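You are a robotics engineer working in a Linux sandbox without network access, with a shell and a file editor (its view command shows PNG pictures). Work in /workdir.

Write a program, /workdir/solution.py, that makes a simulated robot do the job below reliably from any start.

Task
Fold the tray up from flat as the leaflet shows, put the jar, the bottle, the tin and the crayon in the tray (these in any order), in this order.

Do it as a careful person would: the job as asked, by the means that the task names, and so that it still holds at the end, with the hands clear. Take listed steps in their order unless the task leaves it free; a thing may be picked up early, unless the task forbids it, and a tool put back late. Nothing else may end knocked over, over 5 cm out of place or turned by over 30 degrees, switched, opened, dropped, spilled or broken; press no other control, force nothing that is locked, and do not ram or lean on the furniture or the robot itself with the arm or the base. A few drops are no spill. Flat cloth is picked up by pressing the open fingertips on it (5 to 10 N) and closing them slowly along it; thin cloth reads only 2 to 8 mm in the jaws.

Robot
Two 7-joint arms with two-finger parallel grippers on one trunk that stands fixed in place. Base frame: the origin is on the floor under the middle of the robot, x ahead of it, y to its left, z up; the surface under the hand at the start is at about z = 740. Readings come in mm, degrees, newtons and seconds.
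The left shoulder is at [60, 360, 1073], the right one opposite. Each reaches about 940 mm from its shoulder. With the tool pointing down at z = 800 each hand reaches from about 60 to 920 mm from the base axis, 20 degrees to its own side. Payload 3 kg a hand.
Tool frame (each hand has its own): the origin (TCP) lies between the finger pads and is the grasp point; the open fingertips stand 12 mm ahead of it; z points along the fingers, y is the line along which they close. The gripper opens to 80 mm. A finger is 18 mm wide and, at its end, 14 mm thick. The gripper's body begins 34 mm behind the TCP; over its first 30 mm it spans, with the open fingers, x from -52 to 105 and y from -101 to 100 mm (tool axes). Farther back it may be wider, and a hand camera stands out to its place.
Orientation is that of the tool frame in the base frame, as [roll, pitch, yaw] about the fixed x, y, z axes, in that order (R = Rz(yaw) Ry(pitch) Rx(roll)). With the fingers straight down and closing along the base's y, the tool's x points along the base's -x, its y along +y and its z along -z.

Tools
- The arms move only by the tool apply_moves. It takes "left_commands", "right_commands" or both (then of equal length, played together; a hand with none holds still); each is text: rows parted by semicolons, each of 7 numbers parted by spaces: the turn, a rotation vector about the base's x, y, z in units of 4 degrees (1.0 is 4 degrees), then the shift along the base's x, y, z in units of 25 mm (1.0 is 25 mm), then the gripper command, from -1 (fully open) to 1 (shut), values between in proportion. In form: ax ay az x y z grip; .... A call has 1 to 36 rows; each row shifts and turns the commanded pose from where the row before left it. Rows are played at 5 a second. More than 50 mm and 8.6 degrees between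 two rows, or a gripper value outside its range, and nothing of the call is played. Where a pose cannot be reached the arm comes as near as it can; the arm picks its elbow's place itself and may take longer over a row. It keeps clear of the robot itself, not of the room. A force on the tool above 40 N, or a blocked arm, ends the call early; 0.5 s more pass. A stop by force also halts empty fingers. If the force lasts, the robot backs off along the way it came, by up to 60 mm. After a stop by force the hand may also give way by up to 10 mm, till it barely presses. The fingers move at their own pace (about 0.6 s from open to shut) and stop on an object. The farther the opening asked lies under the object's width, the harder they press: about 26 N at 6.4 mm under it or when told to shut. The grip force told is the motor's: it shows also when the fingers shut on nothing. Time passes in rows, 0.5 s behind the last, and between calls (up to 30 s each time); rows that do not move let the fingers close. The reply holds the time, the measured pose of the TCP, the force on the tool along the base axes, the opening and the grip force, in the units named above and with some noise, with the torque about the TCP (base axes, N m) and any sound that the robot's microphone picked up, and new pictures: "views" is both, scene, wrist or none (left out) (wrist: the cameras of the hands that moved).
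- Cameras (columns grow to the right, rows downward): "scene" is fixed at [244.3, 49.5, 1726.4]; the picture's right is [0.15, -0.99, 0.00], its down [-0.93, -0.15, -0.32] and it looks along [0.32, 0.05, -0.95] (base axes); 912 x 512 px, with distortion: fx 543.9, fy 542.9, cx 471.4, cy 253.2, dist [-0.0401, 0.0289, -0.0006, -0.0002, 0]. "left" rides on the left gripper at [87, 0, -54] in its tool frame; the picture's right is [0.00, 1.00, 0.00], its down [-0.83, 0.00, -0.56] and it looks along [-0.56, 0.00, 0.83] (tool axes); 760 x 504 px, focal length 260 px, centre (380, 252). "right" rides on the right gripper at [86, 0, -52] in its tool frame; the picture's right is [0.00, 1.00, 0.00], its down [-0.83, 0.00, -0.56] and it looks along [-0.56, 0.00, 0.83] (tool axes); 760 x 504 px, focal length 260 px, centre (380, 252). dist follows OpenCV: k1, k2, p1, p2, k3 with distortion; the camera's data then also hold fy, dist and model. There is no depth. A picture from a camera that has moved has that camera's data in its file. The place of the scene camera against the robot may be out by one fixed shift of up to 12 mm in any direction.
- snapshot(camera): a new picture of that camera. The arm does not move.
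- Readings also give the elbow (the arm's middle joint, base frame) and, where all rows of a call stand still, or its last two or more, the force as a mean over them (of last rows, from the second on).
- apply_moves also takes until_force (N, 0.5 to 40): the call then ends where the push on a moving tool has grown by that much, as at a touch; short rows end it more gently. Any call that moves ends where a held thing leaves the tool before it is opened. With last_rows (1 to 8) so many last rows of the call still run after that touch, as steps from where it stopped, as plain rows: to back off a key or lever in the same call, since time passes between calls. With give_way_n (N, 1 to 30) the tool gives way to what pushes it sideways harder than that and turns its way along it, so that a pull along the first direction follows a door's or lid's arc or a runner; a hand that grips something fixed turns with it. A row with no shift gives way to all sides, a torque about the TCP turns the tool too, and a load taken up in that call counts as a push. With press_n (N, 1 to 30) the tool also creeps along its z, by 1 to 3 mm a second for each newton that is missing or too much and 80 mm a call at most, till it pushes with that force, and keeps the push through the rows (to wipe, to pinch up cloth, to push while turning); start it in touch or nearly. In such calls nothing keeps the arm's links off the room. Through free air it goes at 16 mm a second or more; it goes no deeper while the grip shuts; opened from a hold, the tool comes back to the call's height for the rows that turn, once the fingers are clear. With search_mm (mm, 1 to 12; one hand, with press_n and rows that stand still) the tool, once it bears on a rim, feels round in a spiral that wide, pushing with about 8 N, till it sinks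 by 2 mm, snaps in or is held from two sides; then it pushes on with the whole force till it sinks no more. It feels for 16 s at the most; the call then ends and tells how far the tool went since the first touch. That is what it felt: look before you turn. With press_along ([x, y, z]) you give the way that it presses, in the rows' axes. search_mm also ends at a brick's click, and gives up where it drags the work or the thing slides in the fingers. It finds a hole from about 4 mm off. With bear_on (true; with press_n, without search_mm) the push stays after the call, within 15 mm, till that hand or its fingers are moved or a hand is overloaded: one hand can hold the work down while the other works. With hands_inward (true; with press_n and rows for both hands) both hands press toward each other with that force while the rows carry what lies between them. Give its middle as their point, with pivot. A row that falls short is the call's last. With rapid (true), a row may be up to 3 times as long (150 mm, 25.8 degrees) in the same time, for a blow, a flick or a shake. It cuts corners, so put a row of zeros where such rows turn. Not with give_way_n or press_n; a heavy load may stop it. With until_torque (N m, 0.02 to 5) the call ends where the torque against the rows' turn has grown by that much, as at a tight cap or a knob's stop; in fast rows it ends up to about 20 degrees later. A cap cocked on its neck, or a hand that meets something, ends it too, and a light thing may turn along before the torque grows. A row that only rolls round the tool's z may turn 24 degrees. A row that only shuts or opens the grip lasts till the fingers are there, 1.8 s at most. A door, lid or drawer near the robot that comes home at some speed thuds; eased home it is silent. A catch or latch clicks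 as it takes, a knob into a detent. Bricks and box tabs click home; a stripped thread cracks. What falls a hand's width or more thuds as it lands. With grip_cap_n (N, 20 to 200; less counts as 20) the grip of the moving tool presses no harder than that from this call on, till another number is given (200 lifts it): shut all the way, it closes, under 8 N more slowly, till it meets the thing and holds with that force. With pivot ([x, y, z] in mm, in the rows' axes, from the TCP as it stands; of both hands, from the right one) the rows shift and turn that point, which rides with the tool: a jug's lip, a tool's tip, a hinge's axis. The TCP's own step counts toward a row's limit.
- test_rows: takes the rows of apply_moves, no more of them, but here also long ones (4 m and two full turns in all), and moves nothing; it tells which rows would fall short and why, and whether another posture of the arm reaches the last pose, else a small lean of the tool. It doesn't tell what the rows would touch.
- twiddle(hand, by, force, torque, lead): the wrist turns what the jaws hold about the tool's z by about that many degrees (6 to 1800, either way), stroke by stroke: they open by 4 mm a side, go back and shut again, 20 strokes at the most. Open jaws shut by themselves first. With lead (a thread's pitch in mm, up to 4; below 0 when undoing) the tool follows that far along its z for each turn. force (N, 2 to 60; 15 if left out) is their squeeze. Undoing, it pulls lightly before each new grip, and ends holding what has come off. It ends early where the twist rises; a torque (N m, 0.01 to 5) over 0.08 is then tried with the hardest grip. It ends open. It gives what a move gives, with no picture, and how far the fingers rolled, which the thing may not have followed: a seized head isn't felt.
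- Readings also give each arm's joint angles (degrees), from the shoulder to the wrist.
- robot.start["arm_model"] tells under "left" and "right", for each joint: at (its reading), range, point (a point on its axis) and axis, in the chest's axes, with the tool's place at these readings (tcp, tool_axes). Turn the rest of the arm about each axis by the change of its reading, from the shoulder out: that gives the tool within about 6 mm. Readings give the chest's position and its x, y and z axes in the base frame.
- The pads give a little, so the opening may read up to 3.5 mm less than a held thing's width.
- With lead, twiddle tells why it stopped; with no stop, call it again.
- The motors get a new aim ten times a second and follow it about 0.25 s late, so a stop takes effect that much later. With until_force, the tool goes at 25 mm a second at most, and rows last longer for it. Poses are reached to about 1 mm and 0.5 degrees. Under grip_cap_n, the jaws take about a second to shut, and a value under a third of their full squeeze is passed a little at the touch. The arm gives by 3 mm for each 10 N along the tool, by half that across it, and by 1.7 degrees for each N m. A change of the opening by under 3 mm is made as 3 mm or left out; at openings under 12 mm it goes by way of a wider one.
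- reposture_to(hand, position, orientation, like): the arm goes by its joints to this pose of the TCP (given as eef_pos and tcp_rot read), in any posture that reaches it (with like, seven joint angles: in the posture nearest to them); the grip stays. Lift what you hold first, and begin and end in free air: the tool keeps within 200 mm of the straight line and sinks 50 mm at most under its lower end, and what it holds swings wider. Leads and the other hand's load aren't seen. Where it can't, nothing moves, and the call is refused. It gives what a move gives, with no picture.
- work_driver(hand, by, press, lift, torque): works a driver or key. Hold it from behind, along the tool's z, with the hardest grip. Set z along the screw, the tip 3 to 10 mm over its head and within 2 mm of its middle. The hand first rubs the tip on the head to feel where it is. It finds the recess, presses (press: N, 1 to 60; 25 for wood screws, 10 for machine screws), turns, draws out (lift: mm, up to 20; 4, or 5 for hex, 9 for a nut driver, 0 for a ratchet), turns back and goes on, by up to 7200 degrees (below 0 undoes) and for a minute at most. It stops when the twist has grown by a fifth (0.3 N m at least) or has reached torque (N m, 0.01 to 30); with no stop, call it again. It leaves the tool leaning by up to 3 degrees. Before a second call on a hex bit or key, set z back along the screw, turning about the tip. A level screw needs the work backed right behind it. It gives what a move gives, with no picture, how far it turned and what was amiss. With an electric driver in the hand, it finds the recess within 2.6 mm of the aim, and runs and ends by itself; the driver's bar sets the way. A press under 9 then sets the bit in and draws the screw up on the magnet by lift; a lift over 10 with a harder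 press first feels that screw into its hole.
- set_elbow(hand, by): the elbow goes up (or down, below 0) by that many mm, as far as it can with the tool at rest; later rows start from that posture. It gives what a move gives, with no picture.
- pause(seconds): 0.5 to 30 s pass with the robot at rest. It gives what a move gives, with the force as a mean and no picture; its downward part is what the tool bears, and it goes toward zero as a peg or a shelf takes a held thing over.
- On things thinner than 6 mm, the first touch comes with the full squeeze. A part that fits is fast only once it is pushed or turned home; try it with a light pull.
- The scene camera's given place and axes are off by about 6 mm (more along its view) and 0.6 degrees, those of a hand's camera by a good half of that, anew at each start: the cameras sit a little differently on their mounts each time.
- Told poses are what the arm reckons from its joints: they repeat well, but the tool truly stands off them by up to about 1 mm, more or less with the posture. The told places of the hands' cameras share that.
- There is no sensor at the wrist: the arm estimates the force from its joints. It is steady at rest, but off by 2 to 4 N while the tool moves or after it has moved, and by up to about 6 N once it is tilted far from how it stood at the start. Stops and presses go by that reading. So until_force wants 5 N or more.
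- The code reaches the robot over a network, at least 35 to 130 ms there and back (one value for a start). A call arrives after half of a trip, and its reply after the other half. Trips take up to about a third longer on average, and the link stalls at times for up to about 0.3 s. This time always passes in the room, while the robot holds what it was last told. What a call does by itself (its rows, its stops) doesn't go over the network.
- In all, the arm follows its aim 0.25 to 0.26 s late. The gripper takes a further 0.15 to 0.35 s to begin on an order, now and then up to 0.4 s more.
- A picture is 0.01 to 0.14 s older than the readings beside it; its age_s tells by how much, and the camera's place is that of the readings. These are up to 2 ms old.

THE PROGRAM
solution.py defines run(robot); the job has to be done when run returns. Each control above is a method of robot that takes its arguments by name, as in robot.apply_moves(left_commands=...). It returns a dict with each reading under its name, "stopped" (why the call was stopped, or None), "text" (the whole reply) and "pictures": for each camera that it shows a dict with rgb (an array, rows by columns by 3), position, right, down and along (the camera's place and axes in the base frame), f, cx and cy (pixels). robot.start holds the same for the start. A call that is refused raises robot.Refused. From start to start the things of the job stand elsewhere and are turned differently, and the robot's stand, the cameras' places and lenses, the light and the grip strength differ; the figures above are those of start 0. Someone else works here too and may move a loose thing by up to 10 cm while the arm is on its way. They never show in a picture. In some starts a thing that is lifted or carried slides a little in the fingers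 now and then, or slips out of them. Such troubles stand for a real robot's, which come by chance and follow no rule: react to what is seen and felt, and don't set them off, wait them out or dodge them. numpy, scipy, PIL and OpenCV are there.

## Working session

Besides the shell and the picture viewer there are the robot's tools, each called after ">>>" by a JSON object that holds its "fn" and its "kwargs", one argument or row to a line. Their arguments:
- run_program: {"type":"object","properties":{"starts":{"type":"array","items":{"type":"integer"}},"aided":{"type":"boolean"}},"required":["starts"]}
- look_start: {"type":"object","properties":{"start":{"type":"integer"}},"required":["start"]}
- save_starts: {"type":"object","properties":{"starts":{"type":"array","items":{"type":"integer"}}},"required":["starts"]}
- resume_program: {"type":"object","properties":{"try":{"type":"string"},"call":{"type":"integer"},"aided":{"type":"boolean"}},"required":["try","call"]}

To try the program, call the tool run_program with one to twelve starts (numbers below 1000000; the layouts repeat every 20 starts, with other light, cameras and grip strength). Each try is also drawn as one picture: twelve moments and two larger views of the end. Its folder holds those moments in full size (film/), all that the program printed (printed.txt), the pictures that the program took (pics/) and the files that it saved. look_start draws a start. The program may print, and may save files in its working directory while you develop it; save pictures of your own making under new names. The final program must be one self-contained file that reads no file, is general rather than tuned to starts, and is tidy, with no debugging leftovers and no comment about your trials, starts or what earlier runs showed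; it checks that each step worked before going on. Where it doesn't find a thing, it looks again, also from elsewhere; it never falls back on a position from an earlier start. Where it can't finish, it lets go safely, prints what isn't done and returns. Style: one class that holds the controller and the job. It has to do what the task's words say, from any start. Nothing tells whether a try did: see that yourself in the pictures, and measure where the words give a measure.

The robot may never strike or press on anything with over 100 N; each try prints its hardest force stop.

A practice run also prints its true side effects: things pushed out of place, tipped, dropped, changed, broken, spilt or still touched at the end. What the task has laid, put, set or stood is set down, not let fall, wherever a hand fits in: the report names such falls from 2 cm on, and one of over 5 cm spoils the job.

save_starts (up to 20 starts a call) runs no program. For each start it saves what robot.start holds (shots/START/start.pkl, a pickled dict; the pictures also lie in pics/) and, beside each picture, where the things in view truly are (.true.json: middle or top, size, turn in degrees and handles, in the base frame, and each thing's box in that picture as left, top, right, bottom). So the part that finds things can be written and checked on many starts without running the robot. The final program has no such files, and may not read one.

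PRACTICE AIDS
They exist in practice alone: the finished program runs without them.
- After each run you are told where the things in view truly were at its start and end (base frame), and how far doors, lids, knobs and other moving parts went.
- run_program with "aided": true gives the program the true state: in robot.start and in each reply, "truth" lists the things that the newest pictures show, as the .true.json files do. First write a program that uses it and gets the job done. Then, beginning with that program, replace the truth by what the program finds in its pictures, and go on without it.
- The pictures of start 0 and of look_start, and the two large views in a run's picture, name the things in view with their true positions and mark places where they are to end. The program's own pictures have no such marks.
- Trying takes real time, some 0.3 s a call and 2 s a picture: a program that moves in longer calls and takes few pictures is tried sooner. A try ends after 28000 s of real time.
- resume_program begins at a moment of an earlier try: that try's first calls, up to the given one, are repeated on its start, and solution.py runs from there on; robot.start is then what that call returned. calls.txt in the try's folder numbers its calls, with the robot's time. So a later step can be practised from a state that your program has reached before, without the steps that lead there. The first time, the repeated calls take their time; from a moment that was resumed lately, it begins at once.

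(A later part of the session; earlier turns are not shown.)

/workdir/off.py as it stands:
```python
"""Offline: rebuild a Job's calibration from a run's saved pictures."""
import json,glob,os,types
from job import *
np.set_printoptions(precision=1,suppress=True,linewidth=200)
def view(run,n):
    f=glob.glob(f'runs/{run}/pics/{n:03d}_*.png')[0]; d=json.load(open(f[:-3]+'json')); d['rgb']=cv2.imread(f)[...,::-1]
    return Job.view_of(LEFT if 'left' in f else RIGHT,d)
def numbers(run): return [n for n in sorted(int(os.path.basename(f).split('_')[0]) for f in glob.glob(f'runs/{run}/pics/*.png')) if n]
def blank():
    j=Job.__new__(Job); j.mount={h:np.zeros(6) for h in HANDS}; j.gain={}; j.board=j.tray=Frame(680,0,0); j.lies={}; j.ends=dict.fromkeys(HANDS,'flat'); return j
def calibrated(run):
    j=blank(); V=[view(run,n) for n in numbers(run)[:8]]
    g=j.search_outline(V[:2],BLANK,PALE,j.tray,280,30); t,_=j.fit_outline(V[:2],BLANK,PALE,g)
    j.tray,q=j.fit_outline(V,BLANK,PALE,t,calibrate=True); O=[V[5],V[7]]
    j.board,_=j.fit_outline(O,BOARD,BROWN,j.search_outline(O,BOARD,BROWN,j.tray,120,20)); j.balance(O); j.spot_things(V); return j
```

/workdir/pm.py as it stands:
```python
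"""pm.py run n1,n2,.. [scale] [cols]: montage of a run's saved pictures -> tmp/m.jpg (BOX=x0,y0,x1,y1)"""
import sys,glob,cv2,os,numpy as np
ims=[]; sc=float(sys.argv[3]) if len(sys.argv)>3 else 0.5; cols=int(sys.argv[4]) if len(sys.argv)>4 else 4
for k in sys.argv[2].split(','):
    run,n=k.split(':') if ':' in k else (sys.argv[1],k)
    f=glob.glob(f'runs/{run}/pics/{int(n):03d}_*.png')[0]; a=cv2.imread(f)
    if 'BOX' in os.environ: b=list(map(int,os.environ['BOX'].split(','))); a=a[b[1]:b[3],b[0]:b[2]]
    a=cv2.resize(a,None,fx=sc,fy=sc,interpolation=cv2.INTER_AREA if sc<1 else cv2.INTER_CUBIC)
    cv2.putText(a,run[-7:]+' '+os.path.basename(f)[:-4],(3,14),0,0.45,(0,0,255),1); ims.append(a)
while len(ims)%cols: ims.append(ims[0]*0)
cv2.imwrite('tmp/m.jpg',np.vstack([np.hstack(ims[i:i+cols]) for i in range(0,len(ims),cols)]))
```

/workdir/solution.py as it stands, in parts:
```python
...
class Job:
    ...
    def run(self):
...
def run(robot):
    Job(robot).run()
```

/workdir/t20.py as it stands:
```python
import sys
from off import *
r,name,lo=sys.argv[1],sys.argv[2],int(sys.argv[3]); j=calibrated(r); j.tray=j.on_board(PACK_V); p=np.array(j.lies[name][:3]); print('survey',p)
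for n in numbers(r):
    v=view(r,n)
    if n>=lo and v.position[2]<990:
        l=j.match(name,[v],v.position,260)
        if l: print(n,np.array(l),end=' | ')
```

>>> {"fn": "run_program", "kwargs": {
  "starts": [90,91,92,93,94,95,96,97,98,99],
  "aided": false
}}

```text
start 90: the program ran to its end; ended at 1000 s after 564 calls; force stops 0; side effects: none; picture: runs/073_start90/film.png
truly, at the start (base frame, mm): tray middle [703.0, -35.0, 759.0], turned -89.0 degrees; jar middle [839.0, 300.0, 784.0], turned -38.0 degrees; tray inside top [707.0, -35.0, 761.0], turned -89.0 degrees; bottle middle [719.0, -311.0, 784.0], turned -4.0 degrees; tin middle [597.0, 189.0, 770.0], turned -118.0 degrees; crayon middle [649.0, -363.0, 767.0], turned 64.0 degrees; tray right inner wall middle [707.0, -236.0, 759.0], turned to 0.0 degrees (shut 90.0, open 0.0); tray right front ear middle [611.0, -171.0, 759.0], turned to 0.0 degrees (shut 90.0, open 0.0); tray right wall top middle [706.0, -204.0, 759.0], turned to 0.0 degrees (shut 90.0, open 0.0); tray right outer wall middle [706.0, -172.0, 759.0], turned to 0.0 degrees (shut 90.0, open 0.0); tray left front ear middle [607.0, 99.0, 759.0], turned to 0.0 degrees (shut 90.0, open 0.0); tray left inner wall middle [700.0, 167.0, 759.0], turned to 0.0 degrees (shut 90.0, open 0.0); tray right back ear middle [800.0, -168.0, 759.0], turned to 0.0 degrees (shut 90.0, open 0.0); tray left wall top middle [701.0, 135.0, 759.0], turned to 0.0 degrees (shut 90.0, open 0.0); tray left outer wall middle [701.0, 103.0, 759.0], turned to 0.0 degrees (shut 90.0, open 0.0); tray front wall middle [608.0, -36.0, 759.0], turned to 0.0 degrees (shut 90.0, open 0.0)
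truly, at the end (base frame, mm): tray middle [634.0, -36.0, 759.0], turned 90.0 degrees; jar middle [668.0, 0.0, 787.0], turned -37.0 degrees; tray inside top [630.0, -36.0, 761.0], turned 90.0 degrees; bottle middle [666.0, -78.0, 787.0], turned -4.0 degrees; tin middle [607.0, -2.0, 773.0], turned -87.0 degrees; crayon middle [617.0, -92.0, 770.0], turned 91.0 degrees; tray right wall top middle [634.0, 70.0, 818.0], turned to 89.2 degrees (shut 90.0, open 0.0); tray left wall top middle [635.0, -141.0, 817.0], turned to 90.6 degrees (shut 90.0, open 0.0); tray right outer wall middle [634.0, 73.0, 789.0], turned to 89.5 degrees (shut 90.0, open 0.0); tray left outer wall middle [635.0, -144.0, 789.0], turned to 89.5 degrees (shut 90.0, open 0.0); tray right inner wall middle [634.0, 66.0, 789.0], turned to 90.1 degrees (shut 90.0, open 0.0); tray back wall middle [568.0, -36.0, 789.0], turned to 90.2 degrees (shut 90.0, open 0.0); tray front wall middle [701.0, -35.0, 789.0], turned to 89.7 degrees (shut 90.0, open 0.0)
truly, parts that move: tray right inner wall turns from 90 (shut) to 0 (open) degrees: 0 at the start, -0.4 to 110.3 on the way, 90.1 at the end; tray right front ear turns from 90 (shut) to 0 (open) degrees: 0 at the start, -23.3 to 149.9 on the way, 89.6 at the end; tray right wall top turns from 90 (shut) to 0 (open) degrees: 0 at the start, -0.3 to 92.9 on the way, 89.2 at the end; tray right outer wall turns from 90 (shut) to 0 (open) degrees: 0 at the start, 0 to 90.4 on the way, 89.5 at the end; tray left front ear turns from 90 (shut) to 0 (open) degrees: 0 at the start, -23.3 to 148.4 on the way, 89.6 at the end; tray left inner wall turns from 90 (shut) to 0 (open) degrees: 0 at the start, 0 to 108.5 on the way, 88.7 at the end; tray right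 back ear turns from 90 (shut) to 0 (open) degrees: 0 at the start, -23.8 to 149.6 on the way, 89.6 at the end; tray left wall top turns from 90 (shut) to 0 (open) degrees: 0 at the start, 0 to 99.7 on the way, 90.6 at the end
While keeping the crayon out of the way: stopped in row 13 (right hand): the held thing left the tool; the commanded pose is now the measured one
The tray is folded and holds all four things.

start 91: the program ran to its end; ended at 947 s after 496 calls; force stops 0; side effects: none; picture: runs/073_start91/film.png
truly, at the start (base frame, mm): tray middle [597.0, -21.0, 759.0], turned -89.0 degrees; jar middle [596.0, 328.0, 784.0], turned 7.0 degrees; tray inside top [601.0, -21.0, 761.0], turned -89.0 degrees; bottle middle [744.0, -327.0, 784.0], turned 63.0 degrees; tin middle [481.0, 267.0, 770.0], turned 131.0 degrees; crayon middle [505.0, -305.0, 767.0], turned -137.0 degrees; tray left front ear middle [500.0, 112.0, 759.0], turned to 0.0 degrees (shut 90.0, open 0.0); tray left wall top middle [594.0, 149.0, 759.0], turned to -0.0 degrees (shut 90.0, open 0.0); tray left outer wall middle [594.0, 117.0, 759.0], turned to 0.0 degrees (shut 90.0, open 0.0); tray left inner wall middle [593.0, 181.0, 759.0], turned to -0.0 degrees (shut 90.0, open 0.0); tray front wall middle [501.0, -23.0, 759.0], turned to -0.0 degrees (shut 90.0, open 0.0); tray left back ear middle [689.0, 116.0, 759.0], turned to 0.0 degrees (shut 90.0, open 0.0); tray right inner wall middle [601.0, -222.0, 759.0], turned to -0.0 degrees (shut 90.0, open 0.0); touch-up tray board middle [622.0, -20.0, 749.0], turned -89.0 degrees; tray right wall top middle [600.0, -191.0, 759.0], turned to -0.0 degrees (shut 90.0, open 0.0); tray right front ear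 middle [505.0, -157.0, 759.0], turned to 0.0 degrees (shut 90.0, open 0.0)
truly, at the end (base frame, mm): tray middle [527.0, -21.0, 759.0], turned 91.0 degrees; jar middle [561.0, 17.0, 787.0], turned 9.0 degrees; tray inside top [523.0, -21.0, 761.0], turned 91.0 degrees; bottle middle [561.0, -62.0, 787.0], turned 63.0 degrees; tin middle [500.0, 14.0, 773.0], turned 163.0 degrees; crayon middle [507.0, -76.0, 770.0], turned -89.0 degrees; tray right wall top middle [525.0, 84.0, 818.0], turned to 90.3 degrees (shut 90.0, open 0.0); tray left wall top middle [529.0, -126.0, 817.0], turned to 90.7 degrees (shut 90.0, open 0.0); tray right outer wall middle [525.0, 88.0, 789.0], turned to 89.5 degrees (shut 90.0, open 0.0); tray left outer wall middle [529.0, -129.0, 789.0], turned to 89.5 degrees (shut 90.0, open 0.0); tray right inner wall middle [526.0, 80.0, 789.0], turned to 89.0 degrees (shut 90.0, open 0.0); tray back wall middle [461.0, -22.0, 789.0], turned to 90.7 degrees (shut 90.0, open 0.0); tray front wall middle [594.0, -20.0, 789.0], turned to 89.4 degrees (shut 90.0, open 0.0)
truly, parts that move: tray left front ear turns from 90 (shut) to 0 (open) degrees: 0 at the start, -23.8 to 147.6 on the way, 89.6 at the end; tray left wall top turns from 90 (shut) to 0 (open) degrees: -0 at the start, -0 to 99.6 on the way, 90.7 at the end; tray left outer wall turns from 90 (shut) to 0 (open) degrees: 0 at the start, -0.1 to 90.4 on the way, 89.5 at the end; tray left inner wall turns from 90 (shut) to 0 (open) degrees: -0 at the start, -0.1 to 109.8 on the way, 88.6 at the end; tray front wall turns from 90 (shut) to 0 (open) degrees: -0 at the start, -0 to 144.8 on the way, 89.4 at the end; tray left back ear turns from 90 (shut) to 0 (open) degrees: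 0 at the start, -23.2 to 148.4 on the way, 89.6 at the end; tray right inner wall turns from 90 (shut) to 0 (open) degrees: -0 at the start, -0 to 110 on the way, 89 at the end; tray right wall top turns from 90 (shut) to 0 (open) degrees: -0 at the start, -0 to 91.5 on the way, 90.3 at the end
The tray is folded and holds all four things.

start 92: the program ran to its end; ended at 944 s after 507 calls; force stops 0; side effects: none; picture: runs/073_start92/film.png
truly, at the start (base frame, mm): tray middle [648.0, 97.0, 759.0], turned -91.0 degrees; jar middle [683.0, 401.0, 784.0], turned -105.0 degrees; tray inside top [652.0, 97.0, 761.0], turned -91.0 degrees; bottle middle [682.0, -195.0, 784.0], turned 16.0 degrees; tin middle [544.0, 430.0, 770.0], turned 61.0 degrees; crayon middle [559.0, -244.0, 767.0], turned -23.0 degrees; tray left front ear middle [556.0, 233.0, 759.0], turned to 0.0 degrees (shut 90.0, open 0.0); tray left inner wall middle [651.0, 299.0, 759.0], turned to 0.0 degrees (shut 90.0, open 0.0); tray left wall top middle [650.0, 267.0, 759.0], turned to 0.0 degrees (shut 90.0, open 0.0); tray left outer wall middle [650.0, 234.0, 759.0], turned to 0.0 degrees (shut 90.0, open 0.0); tray right front ear middle [552.0, -37.0, 759.0], turned to 0.0 degrees (shut 90.0, open 0.0); tray front wall middle [552.0, 98.0, 759.0], turned to 0.0 degrees (shut 90.0, open 0.0); tray left back ear middle [744.0, 230.0, 759.0], turned to 0.0 degrees (shut 90.0, open 0.0); tray right wall top middle [646.0, -73.0, 759.0], turned to 0.0 degrees (shut 90.0, open 0.0); tray right outer wall middle [646.0, -41.0, 759.0], turned to 0.0 degrees (shut 90.0, open 0.0); tray right inner wall middle [645.0, -105.0, 759.0], turned to 0.0 degrees (shut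 90.0, open 0.0)
truly, at the end (base frame, mm): tray middle [578.0, 98.0, 759.0], turned 90.0 degrees; jar middle [613.0, 135.0, 787.0], turned -105.0 degrees; tray inside top [574.0, 98.0, 761.0], turned 90.0 degrees; bottle middle [609.0, 56.0, 787.0], turned 1.0 degrees; tin middle [554.0, 133.0, 773.0], turned 31.0 degrees; crayon middle [557.0, 45.0, 770.0], turned 90.0 degrees; tray right wall top middle [579.0, 204.0, 818.0], turned to 88.5 degrees (shut 90.0, open 0.0); tray left wall top middle [577.0, -7.0, 817.0], turned to 91.2 degrees (shut 90.0, open 0.0); tray right outer wall middle [579.0, 207.0, 789.0], turned to 89.5 degrees (shut 90.0, open 0.0); tray left outer wall middle [577.0, -10.0, 789.0], turned to 89.5 degrees (shut 90.0, open 0.0); tray right inner wall middle [578.0, 200.0, 789.0], turned to 90.8 degrees (shut 90.0, open 0.0); tray left inner wall middle [577.0, -3.0, 789.0], turned to 88.1 degrees (shut 90.0, open 0.0); tray back wall middle [511.0, 99.0, 789.0], turned to 90.0 degrees (shut 90.0, open 0.0); tray front wall middle [645.0, 98.0, 789.0], turned to 89.6 degrees (shut 90.0, open 0.0)
truly, parts that move: tray left front ear turns from 90 (shut) to 0 (open) degrees: 0 at the start, -21.9 to 149.2 on the way, 89.6 at the end; tray left inner wall turns from 90 (shut) to 0 (open) degrees: 0 at the start, 0 to 109.8 on the way, 88.1 at the end; tray left wall top turns from 90 (shut) to 0 (open) degrees: 0 at the start, 0 to 99.8 on the way, 91.2 at the end; tray left outer wall turns from 90 (shut) to 0 (open) degrees: 0 at the start, 0 to 90.4 on the way, 89.5 at the end; tray right front ear turns from 90 (shut) to 0 (open) degrees: 0 at the start, -21.9 to 147.8 on the way, 89.6 at the end; tray front wall turns from 90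 (shut) to 0 (open) degrees: 0 at the start, 0 to 144.1 on the way, 89.6 at the end; tray left back ear turns from 90 (shut) to 0 (open) degrees: 0 at the start, -23.3 to 145.4 on the way, 89.6 at the end; tray right wall top turns from 90 (shut) to 0 (open) degrees: 0 at the start, 0 to 89.8 on the way, 88.5 at the end
The tray is folded and holds all four things.

start 93: the program ran to its end; ended at 1058 s after 596 calls; force stops 0; side effects: none; picture: runs/073_start93/film.png
truly, at the start (base frame, mm): tray middle [603.0, 132.0, 759.0], turned -91.0 degrees; jar middle [678.0, 395.0, 784.0], turned -171.0 degrees; tray inside top [607.0, 132.0, 761.0], turned -91.0 degrees; bottle middle [636.0, -212.0, 784.0], turned 142.0 degrees; tin middle [494.0, 496.0, 764.0], turned 81.0 degrees; crayon middle [463.0, -98.0, 767.0], turned 13.0 degrees; tray right front ear middle [506.0, 0.0, 759.0], turned to 0.0 degrees (shut 90.0, open 0.0); tray right wall top middle [599.0, -37.0, 759.0], turned to -0.0 degrees (shut 90.0, open 0.0); tray right inner wall middle [599.0, -69.0, 759.0], turned to -0.0 degrees (shut 90.0, open 0.0); tray right outer wall middle [600.0, -5.0, 759.0], turned to 0.0 degrees (shut 90.0, open 0.0); tray front wall middle [507.0, 134.0, 759.0], turned to -0.0 degrees (shut 90.0, open 0.0); tray left front ear middle [511.0, 269.0, 759.0], turned to 0.0 degrees (shut 90.0, open 0.0); tray left inner wall middle [607.0, 334.0, 759.0], turned to -0.0 degrees (shut 90.0, open 0.0); tray left wall top middle [606.0, 302.0, 759.0], turned to -0.0 degrees (shut 90.0, open 0.0); tray right back ear middle [694.0, -4.0, 759.0], turned to 0.0 degrees (shut 90.0, open 0.0); tray left outer wall middle [606.0, 270.0, 759.0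], turned to 0.0 degrees (shut 90.0, open 0.0)
truly, at the end (base frame, mm): tray middle [534.0, 137.0, 759.0], turned 89.0 degrees; jar middle [567.0, 175.0, 783.0], turned 170.0 degrees; tray inside top [530.0, 137.0, 761.0], turned 89.0 degrees; bottle middle [565.0, 94.0, 787.0], turned 126.0 degrees; tin middle [507.0, 173.0, 773.0], turned -11.0 degrees; crayon middle [514.0, 86.0, 770.0], turned 89.0 degrees; tray left wall top middle [532.0, 32.0, 817.0], turned to 91.2 degrees (shut 90.0, open 0.0); tray right wall top middle [536.0, 242.0, 818.0], turned to 88.6 degrees (shut 90.0, open 0.0); tray left outer wall middle [532.0, 28.0, 789.0], turned to 89.5 degrees (shut 90.0, open 0.0); tray right outer wall middle [536.0, 245.0, 789.0], turned to 89.5 degrees (shut 90.0, open 0.0); tray left inner wall middle [532.0, 35.0, 789.0], turned to 88.1 degrees (shut 90.0, open 0.0); tray right inner wall middle [536.0, 238.0, 789.0], turned to 90.7 degrees (shut 90.0, open 0.0); tray right front ear middle [573.0, 241.0, 787.0], turned to 89.6 degrees (shut 90.0, open 0.0); tray back wall middle [468.0, 138.0, 789.0], turned to 90.5 degrees (shut 90.0, open 0.0); tray front wall middle [601.0, 135.0, 789.0], turned to 89.6 degrees (shut 90.0, open 0.0)
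truly, parts that move: tray right front ear turns from 90 (shut) to 0 (open) degrees: 0 at the start, -22.4 to 147.1 on the way, 89.6 at the end; tray right wall top turns from 90 (shut) to 0 (open) degrees: -0 at the start, -0 to 92.4 on the way, 88.6 at the end; tray right inner wall turns from 90 (shut) to 0 (open) degrees: -0 at the start, -0 to 112.2 on the way, 90.7 at the end; tray right outer wall turns from 90 (shut) to 0 (open) degrees: 0 at the start, 0 to 90.4 on the way, 89.5 at the end; tray front wall turns from 90 (shut) to 0 (open) degrees: -0 at the start, -0 to 144.3 on the way, 89.6 at the end; tray left front ear turns from 90 (shut) to 0 (open) degrees: 0 at the start, -22.4 to 150.6 on the way, 89.6 at the end; tray left inner wall turns from 90 (shut) to 0 (open) degrees: -0 at the start, -0.1 to 110.2 on the way, 88.1 at the end; tray left wall top turns from 90 (shut) to 0 (open) degrees: -0 at the start, -0.1 to 99.8 on the way, 91.2 at the end
While putting the jar in the tray: stopped in row 7 (left hand): the held thing left the tool; the commanded pose is now the measured one
While putting the jar in the tray: stopped in row 3 (left hand): the held thing left the tool; the commanded pose is now the measured one
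The tray is folded and holds all four things.

start 94: the program ran to its end; ended at 965 s after 504 calls; force stops 0; side effects: none; picture: runs/073_start94/film.png
truly, at the start (base frame, mm): tray middle [653.0, -52.0, 759.0], turned -91.0 degrees; jar middle [821.0, 249.0, 784.0], turned -32.0 degrees; tray inside top [657.0, -52.0, 761.0], turned -91.0 degrees; bottle middle [808.0, -308.0, 784.0], turned -88.0 degrees; tin middle [632.0, 240.0, 770.0], turned 180.0 degrees; crayon middle [542.0, -302.0, 767.0], turned -99.0 degrees; tray left front ear middle [560.0, 84.0, 759.0], turned to 0.0 degrees (shut 90.0, open 0.0); tray left inner wall middle [655.0, 150.0, 759.0], turned to 0.0 degrees (shut 90.0, open 0.0); tray right front ear middle [557.0, -186.0, 759.0], turned to 0.0 degrees (shut 90.0, open 0.0); tray left wall top middle [655.0, 118.0, 759.0], turned to 0.0 degrees (shut 90.0, open 0.0); tray left outer wall middle [655.0, 85.0, 759.0], turned to 0.0 degrees (shut 90.0, open 0.0); tray right inner wall middle [650.0, -254.0, 759.0], turned to 0.0 degrees (shut 90.0, open 0.0); tray right wall top middle [651.0, -222.0, 759.0], turned to 0.0 degrees (shut 90.0, open 0.0); tray right outer wall middle [651.0, -190.0, 759.0], turned to 0.0 degrees (shut 90.0, open 0.0); tray front wall middle [557.0, -51.0, 759.0], turned to 0.0 degrees (shut 90.0, open 0.0); tray left back ear middle [749.0, 81.0, 759.0], turned to 0.0 degrees (shut 90.0, open 0.0)
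truly, at the end (base frame, mm): tray middle [582.0, -51.0, 759.0], turned 89.0 degrees; jar middle [613.0, -14.0, 787.0], turned -18.0 degrees; tray inside top [578.0, -51.0, 761.0], turned 89.0 degrees; bottle middle [612.0, -92.0, 787.0], turned -89.0 degrees; tin middle [555.0, -15.0, 773.0], turned -166.0 degrees; crayon middle [560.0, -106.0, 770.0], turned -90.0 degrees; tray left wall top middle [581.0, -156.0, 818.0], turned to 90.1 degrees (shut 90.0, open 0.0); tray right wall top middle [583.0, 55.0, 818.0], turned to 87.9 degrees (shut 90.0, open 0.0); tray left outer wall middle [581.0, -159.0, 789.0], turned to 89.5 degrees (shut 90.0, open 0.0); tray right outer wall middle [583.0, 58.0, 789.0], turned to 89.5 degrees (shut 90.0, open 0.0); tray right inner wall middle [583.0, 51.0, 789.0], turned to 91.4 degrees (shut 90.0, open 0.0); tray back wall middle [516.0, -50.0, 789.0], turned to 90.6 degrees (shut 90.0, open 0.0); tray front wall middle [649.0, -51.0, 789.0], turned to 89.5 degrees (shut 90.0, open 0.0)
truly, parts that move: tray left front ear turns from 90 (shut) to 0 (open) degrees: 0 at the start, -19 to 148.8 on the way, 89.6 at the end; tray left inner wall turns from 90 (shut) to 0 (open) degrees: 0 at the start, 0 to 107.9 on the way, 89.2 at the end; tray right front ear turns from 90 (shut) to 0 (open) degrees: 0 at the start, -19 to 147.5 on the way, 89.6 at the end; tray left wall top turns from 90 (shut) to 0 (open) degrees: 0 at the start, 0 to 99.7 on the way, 90.1 at the end; tray left outer wall turns from 90 (shut) to 0 (open) degrees: 0 at the start, 0 to 90.4 on the way, 89.5 at the end; tray right inner wall turns from 90 (shut) to 0 (open) degrees: 0 at the start, 0 to 112.9 on the way, 91.4 at the end; tray right wall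 top turns from 90 (shut) to 0 (open) degrees: 0 at the start, 0 to 89.7 on the way, 87.9 at the end; tray right outer wall turns from 90 (shut) to 0 (open) degrees: 0 at the start, 0 to 90.4 on the way, 89.5 at the end
While putting the crayon in the tray: the crayon is not in the fingers
The tray is folded and holds all four things.

start 95: the program ran to its end; ended at 951 s after 533 calls; force stops 0; side effects: none; picture: runs/073_start95/film.png
truly, at the start (base frame, mm): tray middle [700.0, 110.0, 759.0], turned -91.0 degrees; jar middle [694.0, 431.0, 784.0], turned -76.0 degrees; tray inside top [704.0, 110.0, 761.0], turned -91.0 degrees; bottle middle [826.0, -157.0, 784.0], turned 179.0 degrees; tin middle [593.0, 402.0, 770.0], turned -79.0 degrees; crayon middle [602.0, -137.0, 767.0], turned 112.0 degrees; tray right front ear middle [603.0, -23.0, 759.0], turned to 0.0 degrees (shut 90.0, open 0.0); tray right inner wall middle [696.0, -91.0, 759.0], turned to 0.0 degrees (shut 90.0, open 0.0); tray right wall top middle [697.0, -60.0, 759.0], turned to 0.0 degrees (shut 90.0, open 0.0); tray right outer wall middle [697.0, -27.0, 759.0], turned to 0.0 degrees (shut 90.0, open 0.0); tray left front ear middle [608.0, 247.0, 759.0], turned to 0.0 degrees (shut 90.0, open 0.0); tray right back ear middle [792.0, -26.0, 759.0], turned to 0.0 degrees (shut 90.0, open 0.0); tray front wall middle [604.0, 112.0, 759.0], turned to 0.0 degrees (shut 90.0, open 0.0); tray left inner wall middle [704.0, 312.0, 759.0], turned to 0.0 degrees (shut 90.0, open 0.0); tray left wall top middle [703.0, 280.0, 759.0], turned to 0.0 degrees (shut 90.0, open 0.0); tray left outer wall middle [702.0, 248.0, 759.0], turned to 0.0 degrees (shut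 90.0, open 0.0)
truly, at the end (base frame, mm): tray middle [629.0, 113.0, 759.0], turned 89.0 degrees; jar middle [661.0, 152.0, 787.0], turned -77.0 degrees; tray inside top [625.0, 114.0, 761.0], turned 89.0 degrees; bottle middle [661.0, 72.0, 787.0], turned 147.0 degrees; tin middle [602.0, 150.0, 773.0], turned -80.0 degrees; crayon middle [608.0, 64.0, 770.0], turned 89.0 degrees; tray right wall top middle [630.0, 219.0, 818.0], turned to 89.4 degrees (shut 90.0, open 0.0); tray left wall top middle [627.0, 8.0, 817.0], turned to 90.5 degrees (shut 90.0, open 0.0); tray right outer wall middle [630.0, 222.0, 789.0], turned to 89.5 degrees (shut 90.0, open 0.0); tray left outer wall middle [627.0, 5.0, 789.0], turned to 89.5 degrees (shut 90.0, open 0.0); tray right inner wall middle [630.0, 215.0, 789.0], turned to 89.9 degrees (shut 90.0, open 0.0); tray left inner wall middle [628.0, 12.0, 789.0], turned to 88.8 degrees (shut 90.0, open 0.0); tray back wall middle [562.0, 114.0, 789.0], turned to 90.0 degrees (shut 90.0, open 0.0); tray front wall middle [695.0, 113.0, 789.0], turned to 89.7 degrees (shut 90.0, open 0.0)
truly, parts that move: tray right front ear turns from 90 (shut) to 0 (open) degrees: 0 at the start, -19.5 to 146.2 on the way, 89.6 at the end; tray right inner wall turns from 90 (shut) to 0 (open) degrees: 0 at the start, 0 to 109.9 on the way, 89.9 at the end; tray right wall top turns from 90 (shut) to 0 (open) degrees: 0 at the start, 0 to 90 on the way, 89.4 at the end; tray right outer wall turns from 90 (shut) to 0 (open) degrees: 0 at the start, 0 to 90.4 on the way, 89.5 at the end; tray left front ear turns from 90 (shut) to 0 (open) degrees: 0 at the start, -19.5 to 145.3 on the way, 89.6 at the end; tray right back ear turns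 from 90 (shut) to 0 (open) degrees: 0 at the start, -22.1 to 147.9 on the way, 89.6 at the end; tray front wall turns from 90 (shut) to 0 (open) degrees: 0 at the start, 0 to 143.3 on the way, 89.7 at the end; tray left inner wall turns from 90 (shut) to 0 (open) degrees: 0 at the start, -0.1 to 108.7 on the way, 88.8 at the end
The tray is folded and holds all four things.

start 96: the program ran to its end; ended at 931 s after 502 calls; force stops 0; side effects: none; picture: runs/073_start96/film.png
truly, at the start (base frame, mm): tray middle [656.0, -19.0, 759.0], turned -90.0 degrees; jar middle [645.0, 265.0, 784.0], turned -80.0 degrees; tray inside top [660.0, -19.0, 761.0], turned -90.0 degrees; bottle middle [652.0, -299.0, 784.0], turned 5.0 degrees; tin middle [553.0, 222.0, 770.0], turned 73.0 degrees; crayon middle [582.0, -347.0, 767.0], turned -174.0 degrees; tray left inner wall middle [654.0, 183.0, 759.0], turned to 0.0 degrees (shut 90.0, open 0.0); tray left wall top middle [655.0, 151.0, 759.0], turned to 0.0 degrees (shut 90.0, open 0.0); tray right front ear middle [563.0, -154.0, 759.0], turned to 0.0 degrees (shut 90.0, open 0.0); tray right inner wall middle [658.0, -221.0, 759.0], turned to 0.0 degrees (shut 90.0, open 0.0); tray left outer wall middle [655.0, 118.0, 759.0], turned to 0.0 degrees (shut 90.0, open 0.0); tray right wall top middle [657.0, -189.0, 759.0], turned to 0.0 degrees (shut 90.0, open 0.0); tray left front ear middle [561.0, 115.0, 759.0], turned to 0.0 degrees (shut 90.0, open 0.0); tray right outer wall middle [657.0, -157.0, 759.0], turned to 0.0 degrees (shut 90.0, open 0.0); tray left back ear middle [749.0, 116.0, 759.0], turned to 0.0 degrees (shut 90.0, open 0.0); tray right back ear middle [751.0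, -153.0, 759.0], turned to 0.0 degrees (shut 90.0, open 0.0)
truly, at the end (base frame, mm): tray middle [587.0, -20.0, 759.0], turned 90.0 degrees; jar middle [620.0, 17.0, 787.0], turned -65.0 degrees; tray inside top [583.0, -20.0, 761.0], turned 90.0 degrees; bottle middle [620.0, -63.0, 787.0], turned 5.0 degrees; tin middle [561.0, 17.0, 773.0], turned 103.0 degrees; crayon middle [569.0, -75.0, 770.0], turned -90.0 degrees; tray left wall top middle [587.0, -126.0, 817.0], turned to 91.1 degrees (shut 90.0, open 0.0); tray right wall top middle [586.0, 85.0, 818.0], turned to 88.5 degrees (shut 90.0, open 0.0); tray left outer wall middle [587.0, -129.0, 789.0], turned to 89.5 degrees (shut 90.0, open 0.0); tray right outer wall middle [586.0, 88.0, 789.0], turned to 89.5 degrees (shut 90.0, open 0.0); tray left inner wall middle [587.0, -122.0, 789.0], turned to 88.2 degrees (shut 90.0, open 0.0); tray right inner wall middle [586.0, 81.0, 789.0], turned to 90.8 degrees (shut 90.0, open 0.0); tray back wall middle [520.0, -21.0, 789.0], turned to 90.2 degrees (shut 90.0, open 0.0); tray front wall middle [653.0, -20.0, 789.0], turned to 89.7 degrees (shut 90.0, open 0.0)
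truly, parts that move: tray left inner wall turns from 90 (shut) to 0 (open) degrees: 0 at the start, 0 to 111.9 on the way, 88.2 at the end; tray left wall top turns from 90 (shut) to 0 (open) degrees: 0 at the start, 0 to 99.7 on the way, 91.1 at the end; tray right front ear turns from 90 (shut) to 0 (open) degrees: 0 at the start, -22.7 to 149.1 on the way, 89.6 at the end; tray right inner wall turns from 90 (shut) to 0 (open) degrees: 0 at the start, 0 to 110.9 on the way, 90.8 at the end; tray left outer wall turns from 90 (shut) to 0 (open) degrees: 0 at the start, 0 to 90.4 on the way, 89.5 at the end; tray right wall top turns from 90 (shut) to 0 (open) degrees: 0 at the start, 0 to 89.3 on the way, 88.5 at the end; tray left front ear turns from 90 (shut) to 0 (open) degrees: 0 at the start, -22.7 to 149.7 on the way, 89.6 at the end; tray right outer wall turns from 90 (shut) to 0 (open) degrees: 0 at the start, 0 to 90.4 on the way, 89.5 at the end
The tray is folded and holds all four things.

start 97: the program ran to its end; ended at 941 s after 507 calls; force stops 0; side effects: none; picture: runs/073_start97/film.png
truly, at the start (base frame, mm): tray middle [694.0, 19.0, 759.0], turned -90.0 degrees; jar middle [729.0, 321.0, 784.0], turned -56.0 degrees; tray inside top [698.0, 19.0, 761.0], turned -90.0 degrees; bottle middle [795.0, -272.0, 784.0], turned 29.0 degrees; tin middle [562.0, 308.0, 770.0], turned -22.0 degrees; crayon middle [629.0, -322.0, 767.0], turned 123.0 degrees; tray right front ear middle [600.0, -116.0, 759.0], turned to 0.0 degrees (shut 90.0, open 0.0); tray right inner wall middle [695.0, -183.0, 759.0], turned to 0.0 degrees (shut 90.0, open 0.0); tray right wall top middle [695.0, -151.0, 759.0], turned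 to 0.0 degrees (shut 90.0, open 0.0); tray right outer wall middle [694.0, -119.0, 759.0], turned to 0.0 degrees (shut 90.0, open 0.0); tray left front ear middle [599.0, 153.0, 759.0], turned to 0.0 degrees (shut 90.0, open 0.0); tray left inner wall middle [693.0, 220.0, 759.0], turned to 0.0 degrees (shut 90.0, open 0.0); tray left wall top middle [693.0, 189.0, 759.0], turned to 0.0 degrees (shut 90.0, open 0.0); tray left outer wall middle [693.0, 156.0, 759.0], turned to 0.0 degrees (shut 90.0, open 0.0); tray right back ear middle [789.0, -116.0, 759.0], turned to 0.0 degrees (shut 90.0, open 0.0); tray front wall middle [598.0, 18.0, 759.0], turned to 0.0 degrees (shut 90.0, open 0.0)
truly, at the end (base frame, mm): tray middle [624.0, 20.0, 759.0], turned 90.0 degrees; jar middle [656.0, 57.0, 787.0], turned -56.0 degrees; tray inside top [620.0, 20.0, 761.0], turned 90.0 degrees; bottle middle [656.0, -22.0, 787.0], turned 29.0 degrees; tin middle [597.0, 55.0, 773.0], turned -7.0 degrees; crayon middle [607.0, -37.0, 770.0], turned -90.0 degrees; tray right wall top middle [624.0, 126.0, 818.0], turned to 89.4 degrees (shut 90.0, open 0.0); tray left wall top middle [625.0, -85.0, 817.0], turned to 91.5 degrees (shut 90.0, open 0.0); tray right outer wall middle [624.0, 129.0, 789.0], turned to 89.5 degrees (shut 90.0, open 0.0); tray left outer wall middle [625.0, -88.0, 789.0], turned to 89.5 degrees (shut 90.0, open 0.0); tray right inner wall middle [624.0, 122.0, 789.0], turned to 89.9 degrees (shut 90.0, open 0.0); tray left inner wall middle [625.0, -81.0, 789.0], turned to 87.8 degrees (shut 90.0, open 0.0); tray back wall middle [558.0, 20.0, 789.0], turned to 90.2 degrees (shut 90.0, open 0.0); tray front wall middle [691.0, 21.0, 789.0], turned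 to 89.6 degrees (shut 90.0, open 0.0)
truly, parts that move: tray right front ear turns from 90 (shut) to 0 (open) degrees: 0 at the start, -22.3 to 149 on the way, 89.6 at the end; tray right inner wall turns from 90 (shut) to 0 (open) degrees: 0 at the start, 0 to 110.3 on the way, 89.9 at the end; tray right wall top turns from 90 (shut) to 0 (open) degrees: 0 at the start, 0 to 90.5 on the way, 89.4 at the end; tray right outer wall turns from 90 (shut) to 0 (open) degrees: 0 at the start, 0 to 90 on the way, 89.5 at the end; tray left front ear turns from 90 (shut) to 0 (open) degrees: 0 at the start, -22.3 to 149.2 on the way, 89.6 at the end; tray left inner wall turns from 90 (shut) to 0 (open) degrees: 0 at the start, 0 to 109.9 on the way, 87.8 at the end; tray left wall top turns from 90 (shut) to 0 (open) degrees: 0 at the start, 0 to 99.8 on the way, 91.5 at the end; tray left outer wall turns from 90 (shut) to 0 (open) degrees: 0 at the start, -0.2 to 90.4 on the way, 89.5 at the end
The tray is folded and holds all four things.

start 98: the program ran to its end; ended at 1052 s after 573 calls; force stops 0; side effects: none; picture: runs/073_start98/film.png
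truly, at the start (base frame, mm): tray middle [642.0, 26.0, 759.0], turned -91.0 degrees; jar middle [707.0, 306.0, 784.0], turned -85.0 degrees; tray inside top [646.0, 26.0, 761.0], turned -91.0 degrees; bottle middle [687.0, -262.0, 784.0], turned -96.0 degrees; tin middle [554.0, 389.0, 764.0], turned 123.0 degrees; crayon middle [557.0, -301.0, 767.0], turned -125.0 degrees; tray left front ear middle [551.0, 162.0, 759.0], turned to 0.0 degrees (shut 90.0, open 0.0); tray right inner wall middle [638.0, -176.0, 759.0], turned to -0.0 degrees (shut 90.0, open 0.0); tray right wall top middle [639.0, -144.0, 759.0], turned to -0.0 degrees (shut 90.0, open 0.0); tray right outer wall middle [639.0, -112.0, 759.0], turned to 0.0 degrees (shut 90.0, open 0.0); tray right front ear middle [545.0, -107.0, 759.0], turned to 0.0 degrees (shut 90.0, open 0.0); tray left inner wall middle [646.0, 227.0, 759.0], turned to -0.0 degrees (shut 90.0, open 0.0); tray left wall top middle [646.0, 195.0, 759.0], turned to -0.0 degrees (shut 90.0, open 0.0); tray left outer wall middle [645.0, 163.0, 759.0], turned to 0.0 degrees (shut 90.0, open 0.0); tray right back ear middle [734.0, -111.0, 759.0], turned to 0.0 degrees (shut 90.0, open 0.0); tray front wall middle [546.0, 28.0, 759.0], turned to -0.0 degrees (shut 90.0, open 0.0)
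truly, at the end (base frame, mm): tray middle [573.0, 28.0, 759.0], turned 88.0 degrees; jar middle [605.0, 65.0, 787.0], turned -87.0 degrees; tray inside top [569.0, 28.0, 761.0], turned 88.0 degrees; bottle middle [606.0, -15.0, 787.0], turned -112.0 degrees; tin middle [547.0, 65.0, 773.0], turned 31.0 degrees; crayon middle [552.0, -25.0, 770.0], turned -92.0 degrees; tray right wall top middle [576.0, 133.0, 818.0], turned to 89.4 degrees (shut 90.0, open 0.0); tray left wall top middle [570.0, -77.0, 817.0], turned to 90.4 degrees (shut 90.0, open 0.0); tray right outer wall middle [576.0, 136.0, 789.0], turned to 89.5 degrees (shut 90.0, open 0.0); tray left outer wall middle [570.0, -81.0, 789.0], turned to 89.5 degrees (shut 90.0, open 0.0); tray right inner wall middle [576.0, 129.0, 789.0], turned to 89.8 degrees (shut 90.0, open 0.0); tray left inner wall middle [570.0, -74.0, 789.0], turned to 88.9 degrees (shut 90.0, open 0.0); tray right front ear middle [613.0, 132.0, 787.0], turned to 89.6 degrees (shut 90.0, open 0.0); tray back wall middle [507.0, 29.0, 789.0], turned to 90.2 degrees (shut 90.0, open 0.0); tray front wall middle [640.0, 26.0, 789.0], turned to 89.6 degrees (shut 90.0, open 0.0)
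truly, parts that move: tray left front ear turns from 90 (shut) to 0 (open) degrees: 0 at the start, -22.8 to 151.1 on the way, 89.6 at the end; tray right inner wall turns from 90 (shut) to 0 (open) degrees: -0 at the start, -0 to 110.5 on the way, 89.8 at the end; tray right wall top turns from 90 (shut) to 0 (open) degrees: -0 at the start, -0 to 90.3 on the way, 89.4 at the end; tray right outer wall turns from 90 (shut) to 0 (open) degrees: 0 at the start, 0 to 90.1 on the way, 89.5 at the end; tray right front ear turns from 90 (shut) to 0 (open) degrees: 0 at the start, -22.8 to 149.5 on the way, 89.6 at the end; tray left inner wall turns from 90 (shut) to 0 (open) degrees: -0 at the start, -0 to 109.3 on the way, 88.9 at the end; tray left wall top turns from 90 (shut) to 0 (open) degrees: -0 at the start, -0 to 99.8 on the way, 90.4 at the end; tray left outer wall turns from 90 (shut) to 0 (open) degrees: 0 at the start, 0 to 90.4 on the way, 89.5 at the end
While putting the crayon in the tray: stopped in row 4 (right hand): the held thing left the tool; the commanded pose is now the measured one
The tray is folded and holds all four things.

start 99: the program ran to its end; ended at 957 s after 534 calls; force stops 0; side effects: none; picture: runs/073_start99/film.png
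truly, at the start (base frame, mm): tray middle [696.0, 38.0, 759.0], turned -92.0 degrees; jar middle [850.0, 352.0, 784.0], turned -8.0 degrees; tray inside top [700.0, 38.0, 761.0], turned -92.0 degrees; bottle middle [804.0, -295.0, 784.0], turned 49.0 degrees; tin middle [655.0, 358.0, 770.0], turned 157.0 degrees; crayon middle [555.0, -282.0, 767.0], turned -153.0 degrees; tray right inner wall middle [690.0, -164.0, 759.0], turned to 0.0 degrees (shut 90.0, open 0.0); tray right wall top middle [691.0, -132.0, 759.0], turned to 0.0 degrees (shut 90.0, open 0.0); tray right outer wall middle [692.0, -100.0, 759.0], turned to 0.0 degrees (shut 90.0, open 0.0); tray right front ear middle [598.0, -94.0, 759.0], turned to 0.0 degrees (shut 90.0, open 0.0); tray right back ear middle [787.0, -100.0, 759.0], turned to 0.0 degrees (shut 90.0, open 0.0); tray left front ear middle [606.0, 175.0, 759.0], turned to 0.0 degrees (shut 90.0, open 0.0); tray front wall middle [601.0, 41.0, 759.0], turned to 0.0 degrees (shut 90.0, open 0.0); touch-up tray board middle [721.0, 37.0, 749.0], turned -92.0 degrees; tray left inner wall middle [702.0, 239.0, 759.0], turned to 0.0 degrees (shut 90.0, open 0.0); tray left wall top middle [701.0, 208.0, 759.0], turned to 0.0 degrees (shut 90.0, open 0.0)
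truly, at the end (base frame, mm): tray middle [626.0, 42.0, 759.0], turned 88.0 degrees; jar middle [661.0, 79.0, 787.0], turned -13.0 degrees; tray inside top [622.0, 42.0, 761.0], turned 88.0 degrees; bottle middle [660.0, -3.0, 787.0], turned 47.0 degrees; tin middle [599.0, 77.0, 773.0], turned 153.0 degrees; crayon middle [606.0, -10.0, 770.0], turned -92.0 degrees; tray right wall top middle [630.0, 147.0, 818.0], turned to 89.2 degrees (shut 90.0, open 0.0); tray left wall top middle [623.0, -63.0, 817.0], turned to 91.2 degrees (shut 90.0, open 0.0); tray right outer wall middle [630.0, 151.0, 789.0], turned to 89.5 degrees (shut 90.0, open 0.0); tray left outer wall middle [623.0, -66.0, 789.0], turned to 89.5 degrees (shut 90.0, open 0.0); tray right inner wall middle [630.0, 143.0, 789.0], turned to 90.1 degrees (shut 90.0, open 0.0); tray left inner wall middle [623.0, -59.0, 789.0], turned to 88.1 degrees (shut 90.0, open 0.0); tray back wall middle [560.0, 44.0, 789.0], turned to 90.5 degrees (shut 90.0, open 0.0); tray front wall middle [693.0, 40.0, 789.0], turned to 89.5 degrees (shut 90.0, open 0.0)
truly, parts that move: tray right inner wall turns from 90 (shut) to 0 (open) degrees: 0 at the start, 0 to 115.4 on the way, 90.1 at the end; tray right wall top turns from 90 (shut) to 0 (open) degrees: 0 at the start, 0 to 90.8 on the way, 89.2 at the end; tray right outer wall turns from 90 (shut) to 0 (open) degrees: 0 at the start, 0 to 90.4 on the way, 89.5 at the end; tray right front ear turns from 90 (shut) to 0 (open) degrees: 0 at the start, -21.5 to 151.1 on the way, 89.6 at the end; tray right back ear turns from 90 (shut) to 0 (open) degrees: 0 at the start, -22.5 to 149.1 on the way, 89.6 at the end; tray left front ear turns from 90 (shut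) to 0 (open) degrees: 0 at the start, -21.6 to 148.9 on the way, 89.6 at the end; tray front wall turns from 90 (shut) to 0 (open) degrees: 0 at the start, 0 to 144 on the way, 89.5 at the end; tray left inner wall turns from 90 (shut) to 0 (open) degrees: 0 at the start, -0.1 to 109.2 on the way, 88.1 at the end
The tray is folded and holds all four things.
```

```bash
cd /workdir
python t20.py 073_start94 crayon 330 | cut -c1-900; echo; python - <<'EOF'
from off import *
import subprocess
N=numbers('073_start93'); print(N[-24:])
subprocess.run(['python','pm.py','073_start93',','.join(map(str,[N[k] for k in (-18,-15,-14,-12,-10,-9,-7,-1)])),'0.42','4'])
EOF
cmp solution.py job_v5.py && cmp solution.py runs/073_start99/solution.py && echo same; grep -n -E "open\(|import |truth|pickle" solution.py; awk 'length>120' solution.py
```

```text
survey [ 541.8 -303.1  767. ]
374 [ 666.  -339.2  767.     0.7   90. ] | 377 [ 667.  -342.9  767.   179.3   90. ] | 380 [ 663.8 -341.5  767.    -1.7   90. ] | 400 [ 706.6 -257.2  767.     4.4   90. ] | 403 [ 705.9 -258.6  767.   180.5   90. ] | 407 [ 708.8 -258.7  767.   180.1   90. ] | 410 [ 705.4 -259.9  767.     0.1   90. ] | 413 [ 708.9 -260.1  767.    -3.    90. ] | 

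[505, 511, 514, 517, 532, 538, 543, 546, 549, 565, 571, 574, 578, 581, 584, 599, 604, 607, 611, 627, 632, 637, 643, 648]
same
6:import re
7:from collections import namedtuple
8:from functools import partial
9:from itertools import product
10:from operator import itemgetter
12:import cv2
13:import numpy as np
14:from scipy.ndimage import map_coordinates
15:from scipy.optimize import least_squares, minimize
16:from scipy.spatial.transform import Rotation
```

View /workdir/tmp/m.jpg

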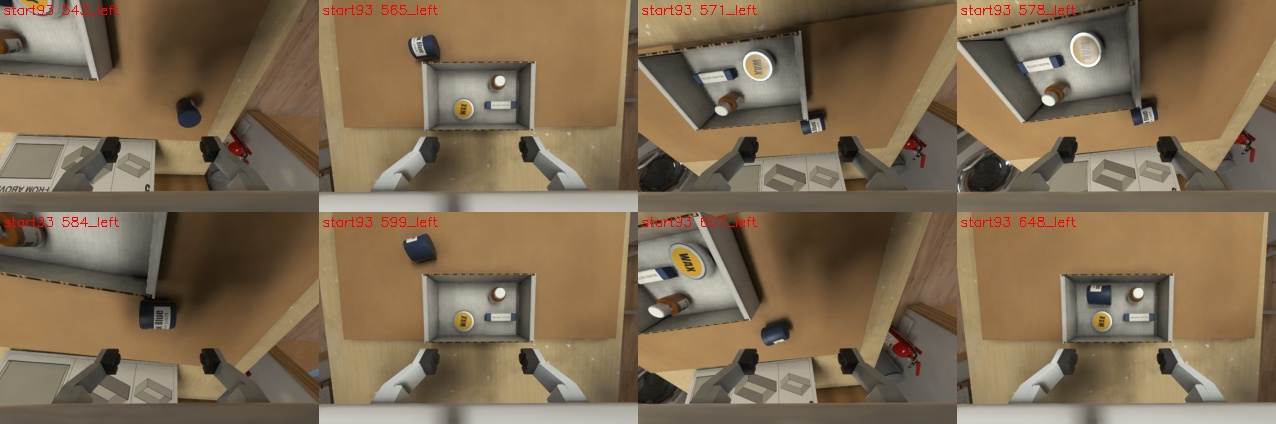

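```bash
cd /workdir && for d in runs/03[5-9]* runs/04*; do if ! grep -q "devjob\|sys.path" $d/solution.py 2>/dev/null; then echo "$d: $(tail -2 $d/printed.txt | cut -c1-150 | tr '\n' '|')"; fi; done; python - <<'EOF'
import glob,cv2
f=sorted(glob.glob('runs/039_start26/pics/*.png'))[-1]; print(f); cv2.imwrite('tmp/m.jpg',cv2.resize(cv2.imread(f),None,fx=.6,fy=.6))
EOF
```

```text
runs/039_start26/pics/796_left.png
```

View /workdir/tmp/m.jpg

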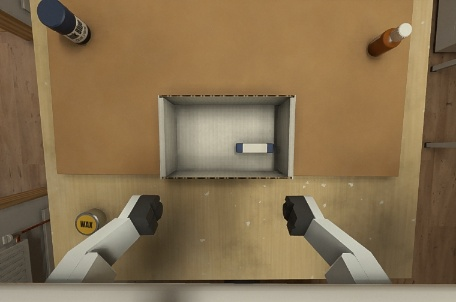

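```bash
cd /workdir && for d in runs/*_start{22,26,27,33}; do echo "$d calls=$(wc -l < $d/calls.txt) truthlines=$(cat $d/printed.txt $d/log.txt 2>/dev/null | grep -c -E ' err +[-0-9\[]') :: $(tail -2 $d/printed.txt | cut -c1-130 | tr '\n' '|')"; done; cmp solution.py job_v5.py && echo final-in-place
```

```text
runs/038_start22 calls=49 truthlines=0 ::   T F=-0 | 595 75 759 y-90 t0|  T F=-0 | 595 75 759 y-90 t0|
runs/038_start26 calls=49 truthlines=0 ::   T F=0 | 750 58 759 y-91 t0|  T F=0 | 750 58 759 y-91 t0|
runs/039_start26 calls=739 truthlines=31 :: Stopped, as putting the crayon in the tray did not succeed. Not done: putting the crayon in the tray, putting the tin in the tray,|#739 t1179 end|
runs/038_start27 calls=49 truthlines=0 ::   T F=-0 | 694 93 759 y-92 t0|  T F=-0 | 694 93 759 y-92 t0|
runs/038_start33 calls=49 truthlines=0 ::   T F=-0 | 603 133 759 y-91 t0|  T F=-0 | 603 133 759 y-91 t0|
final-in-place
```

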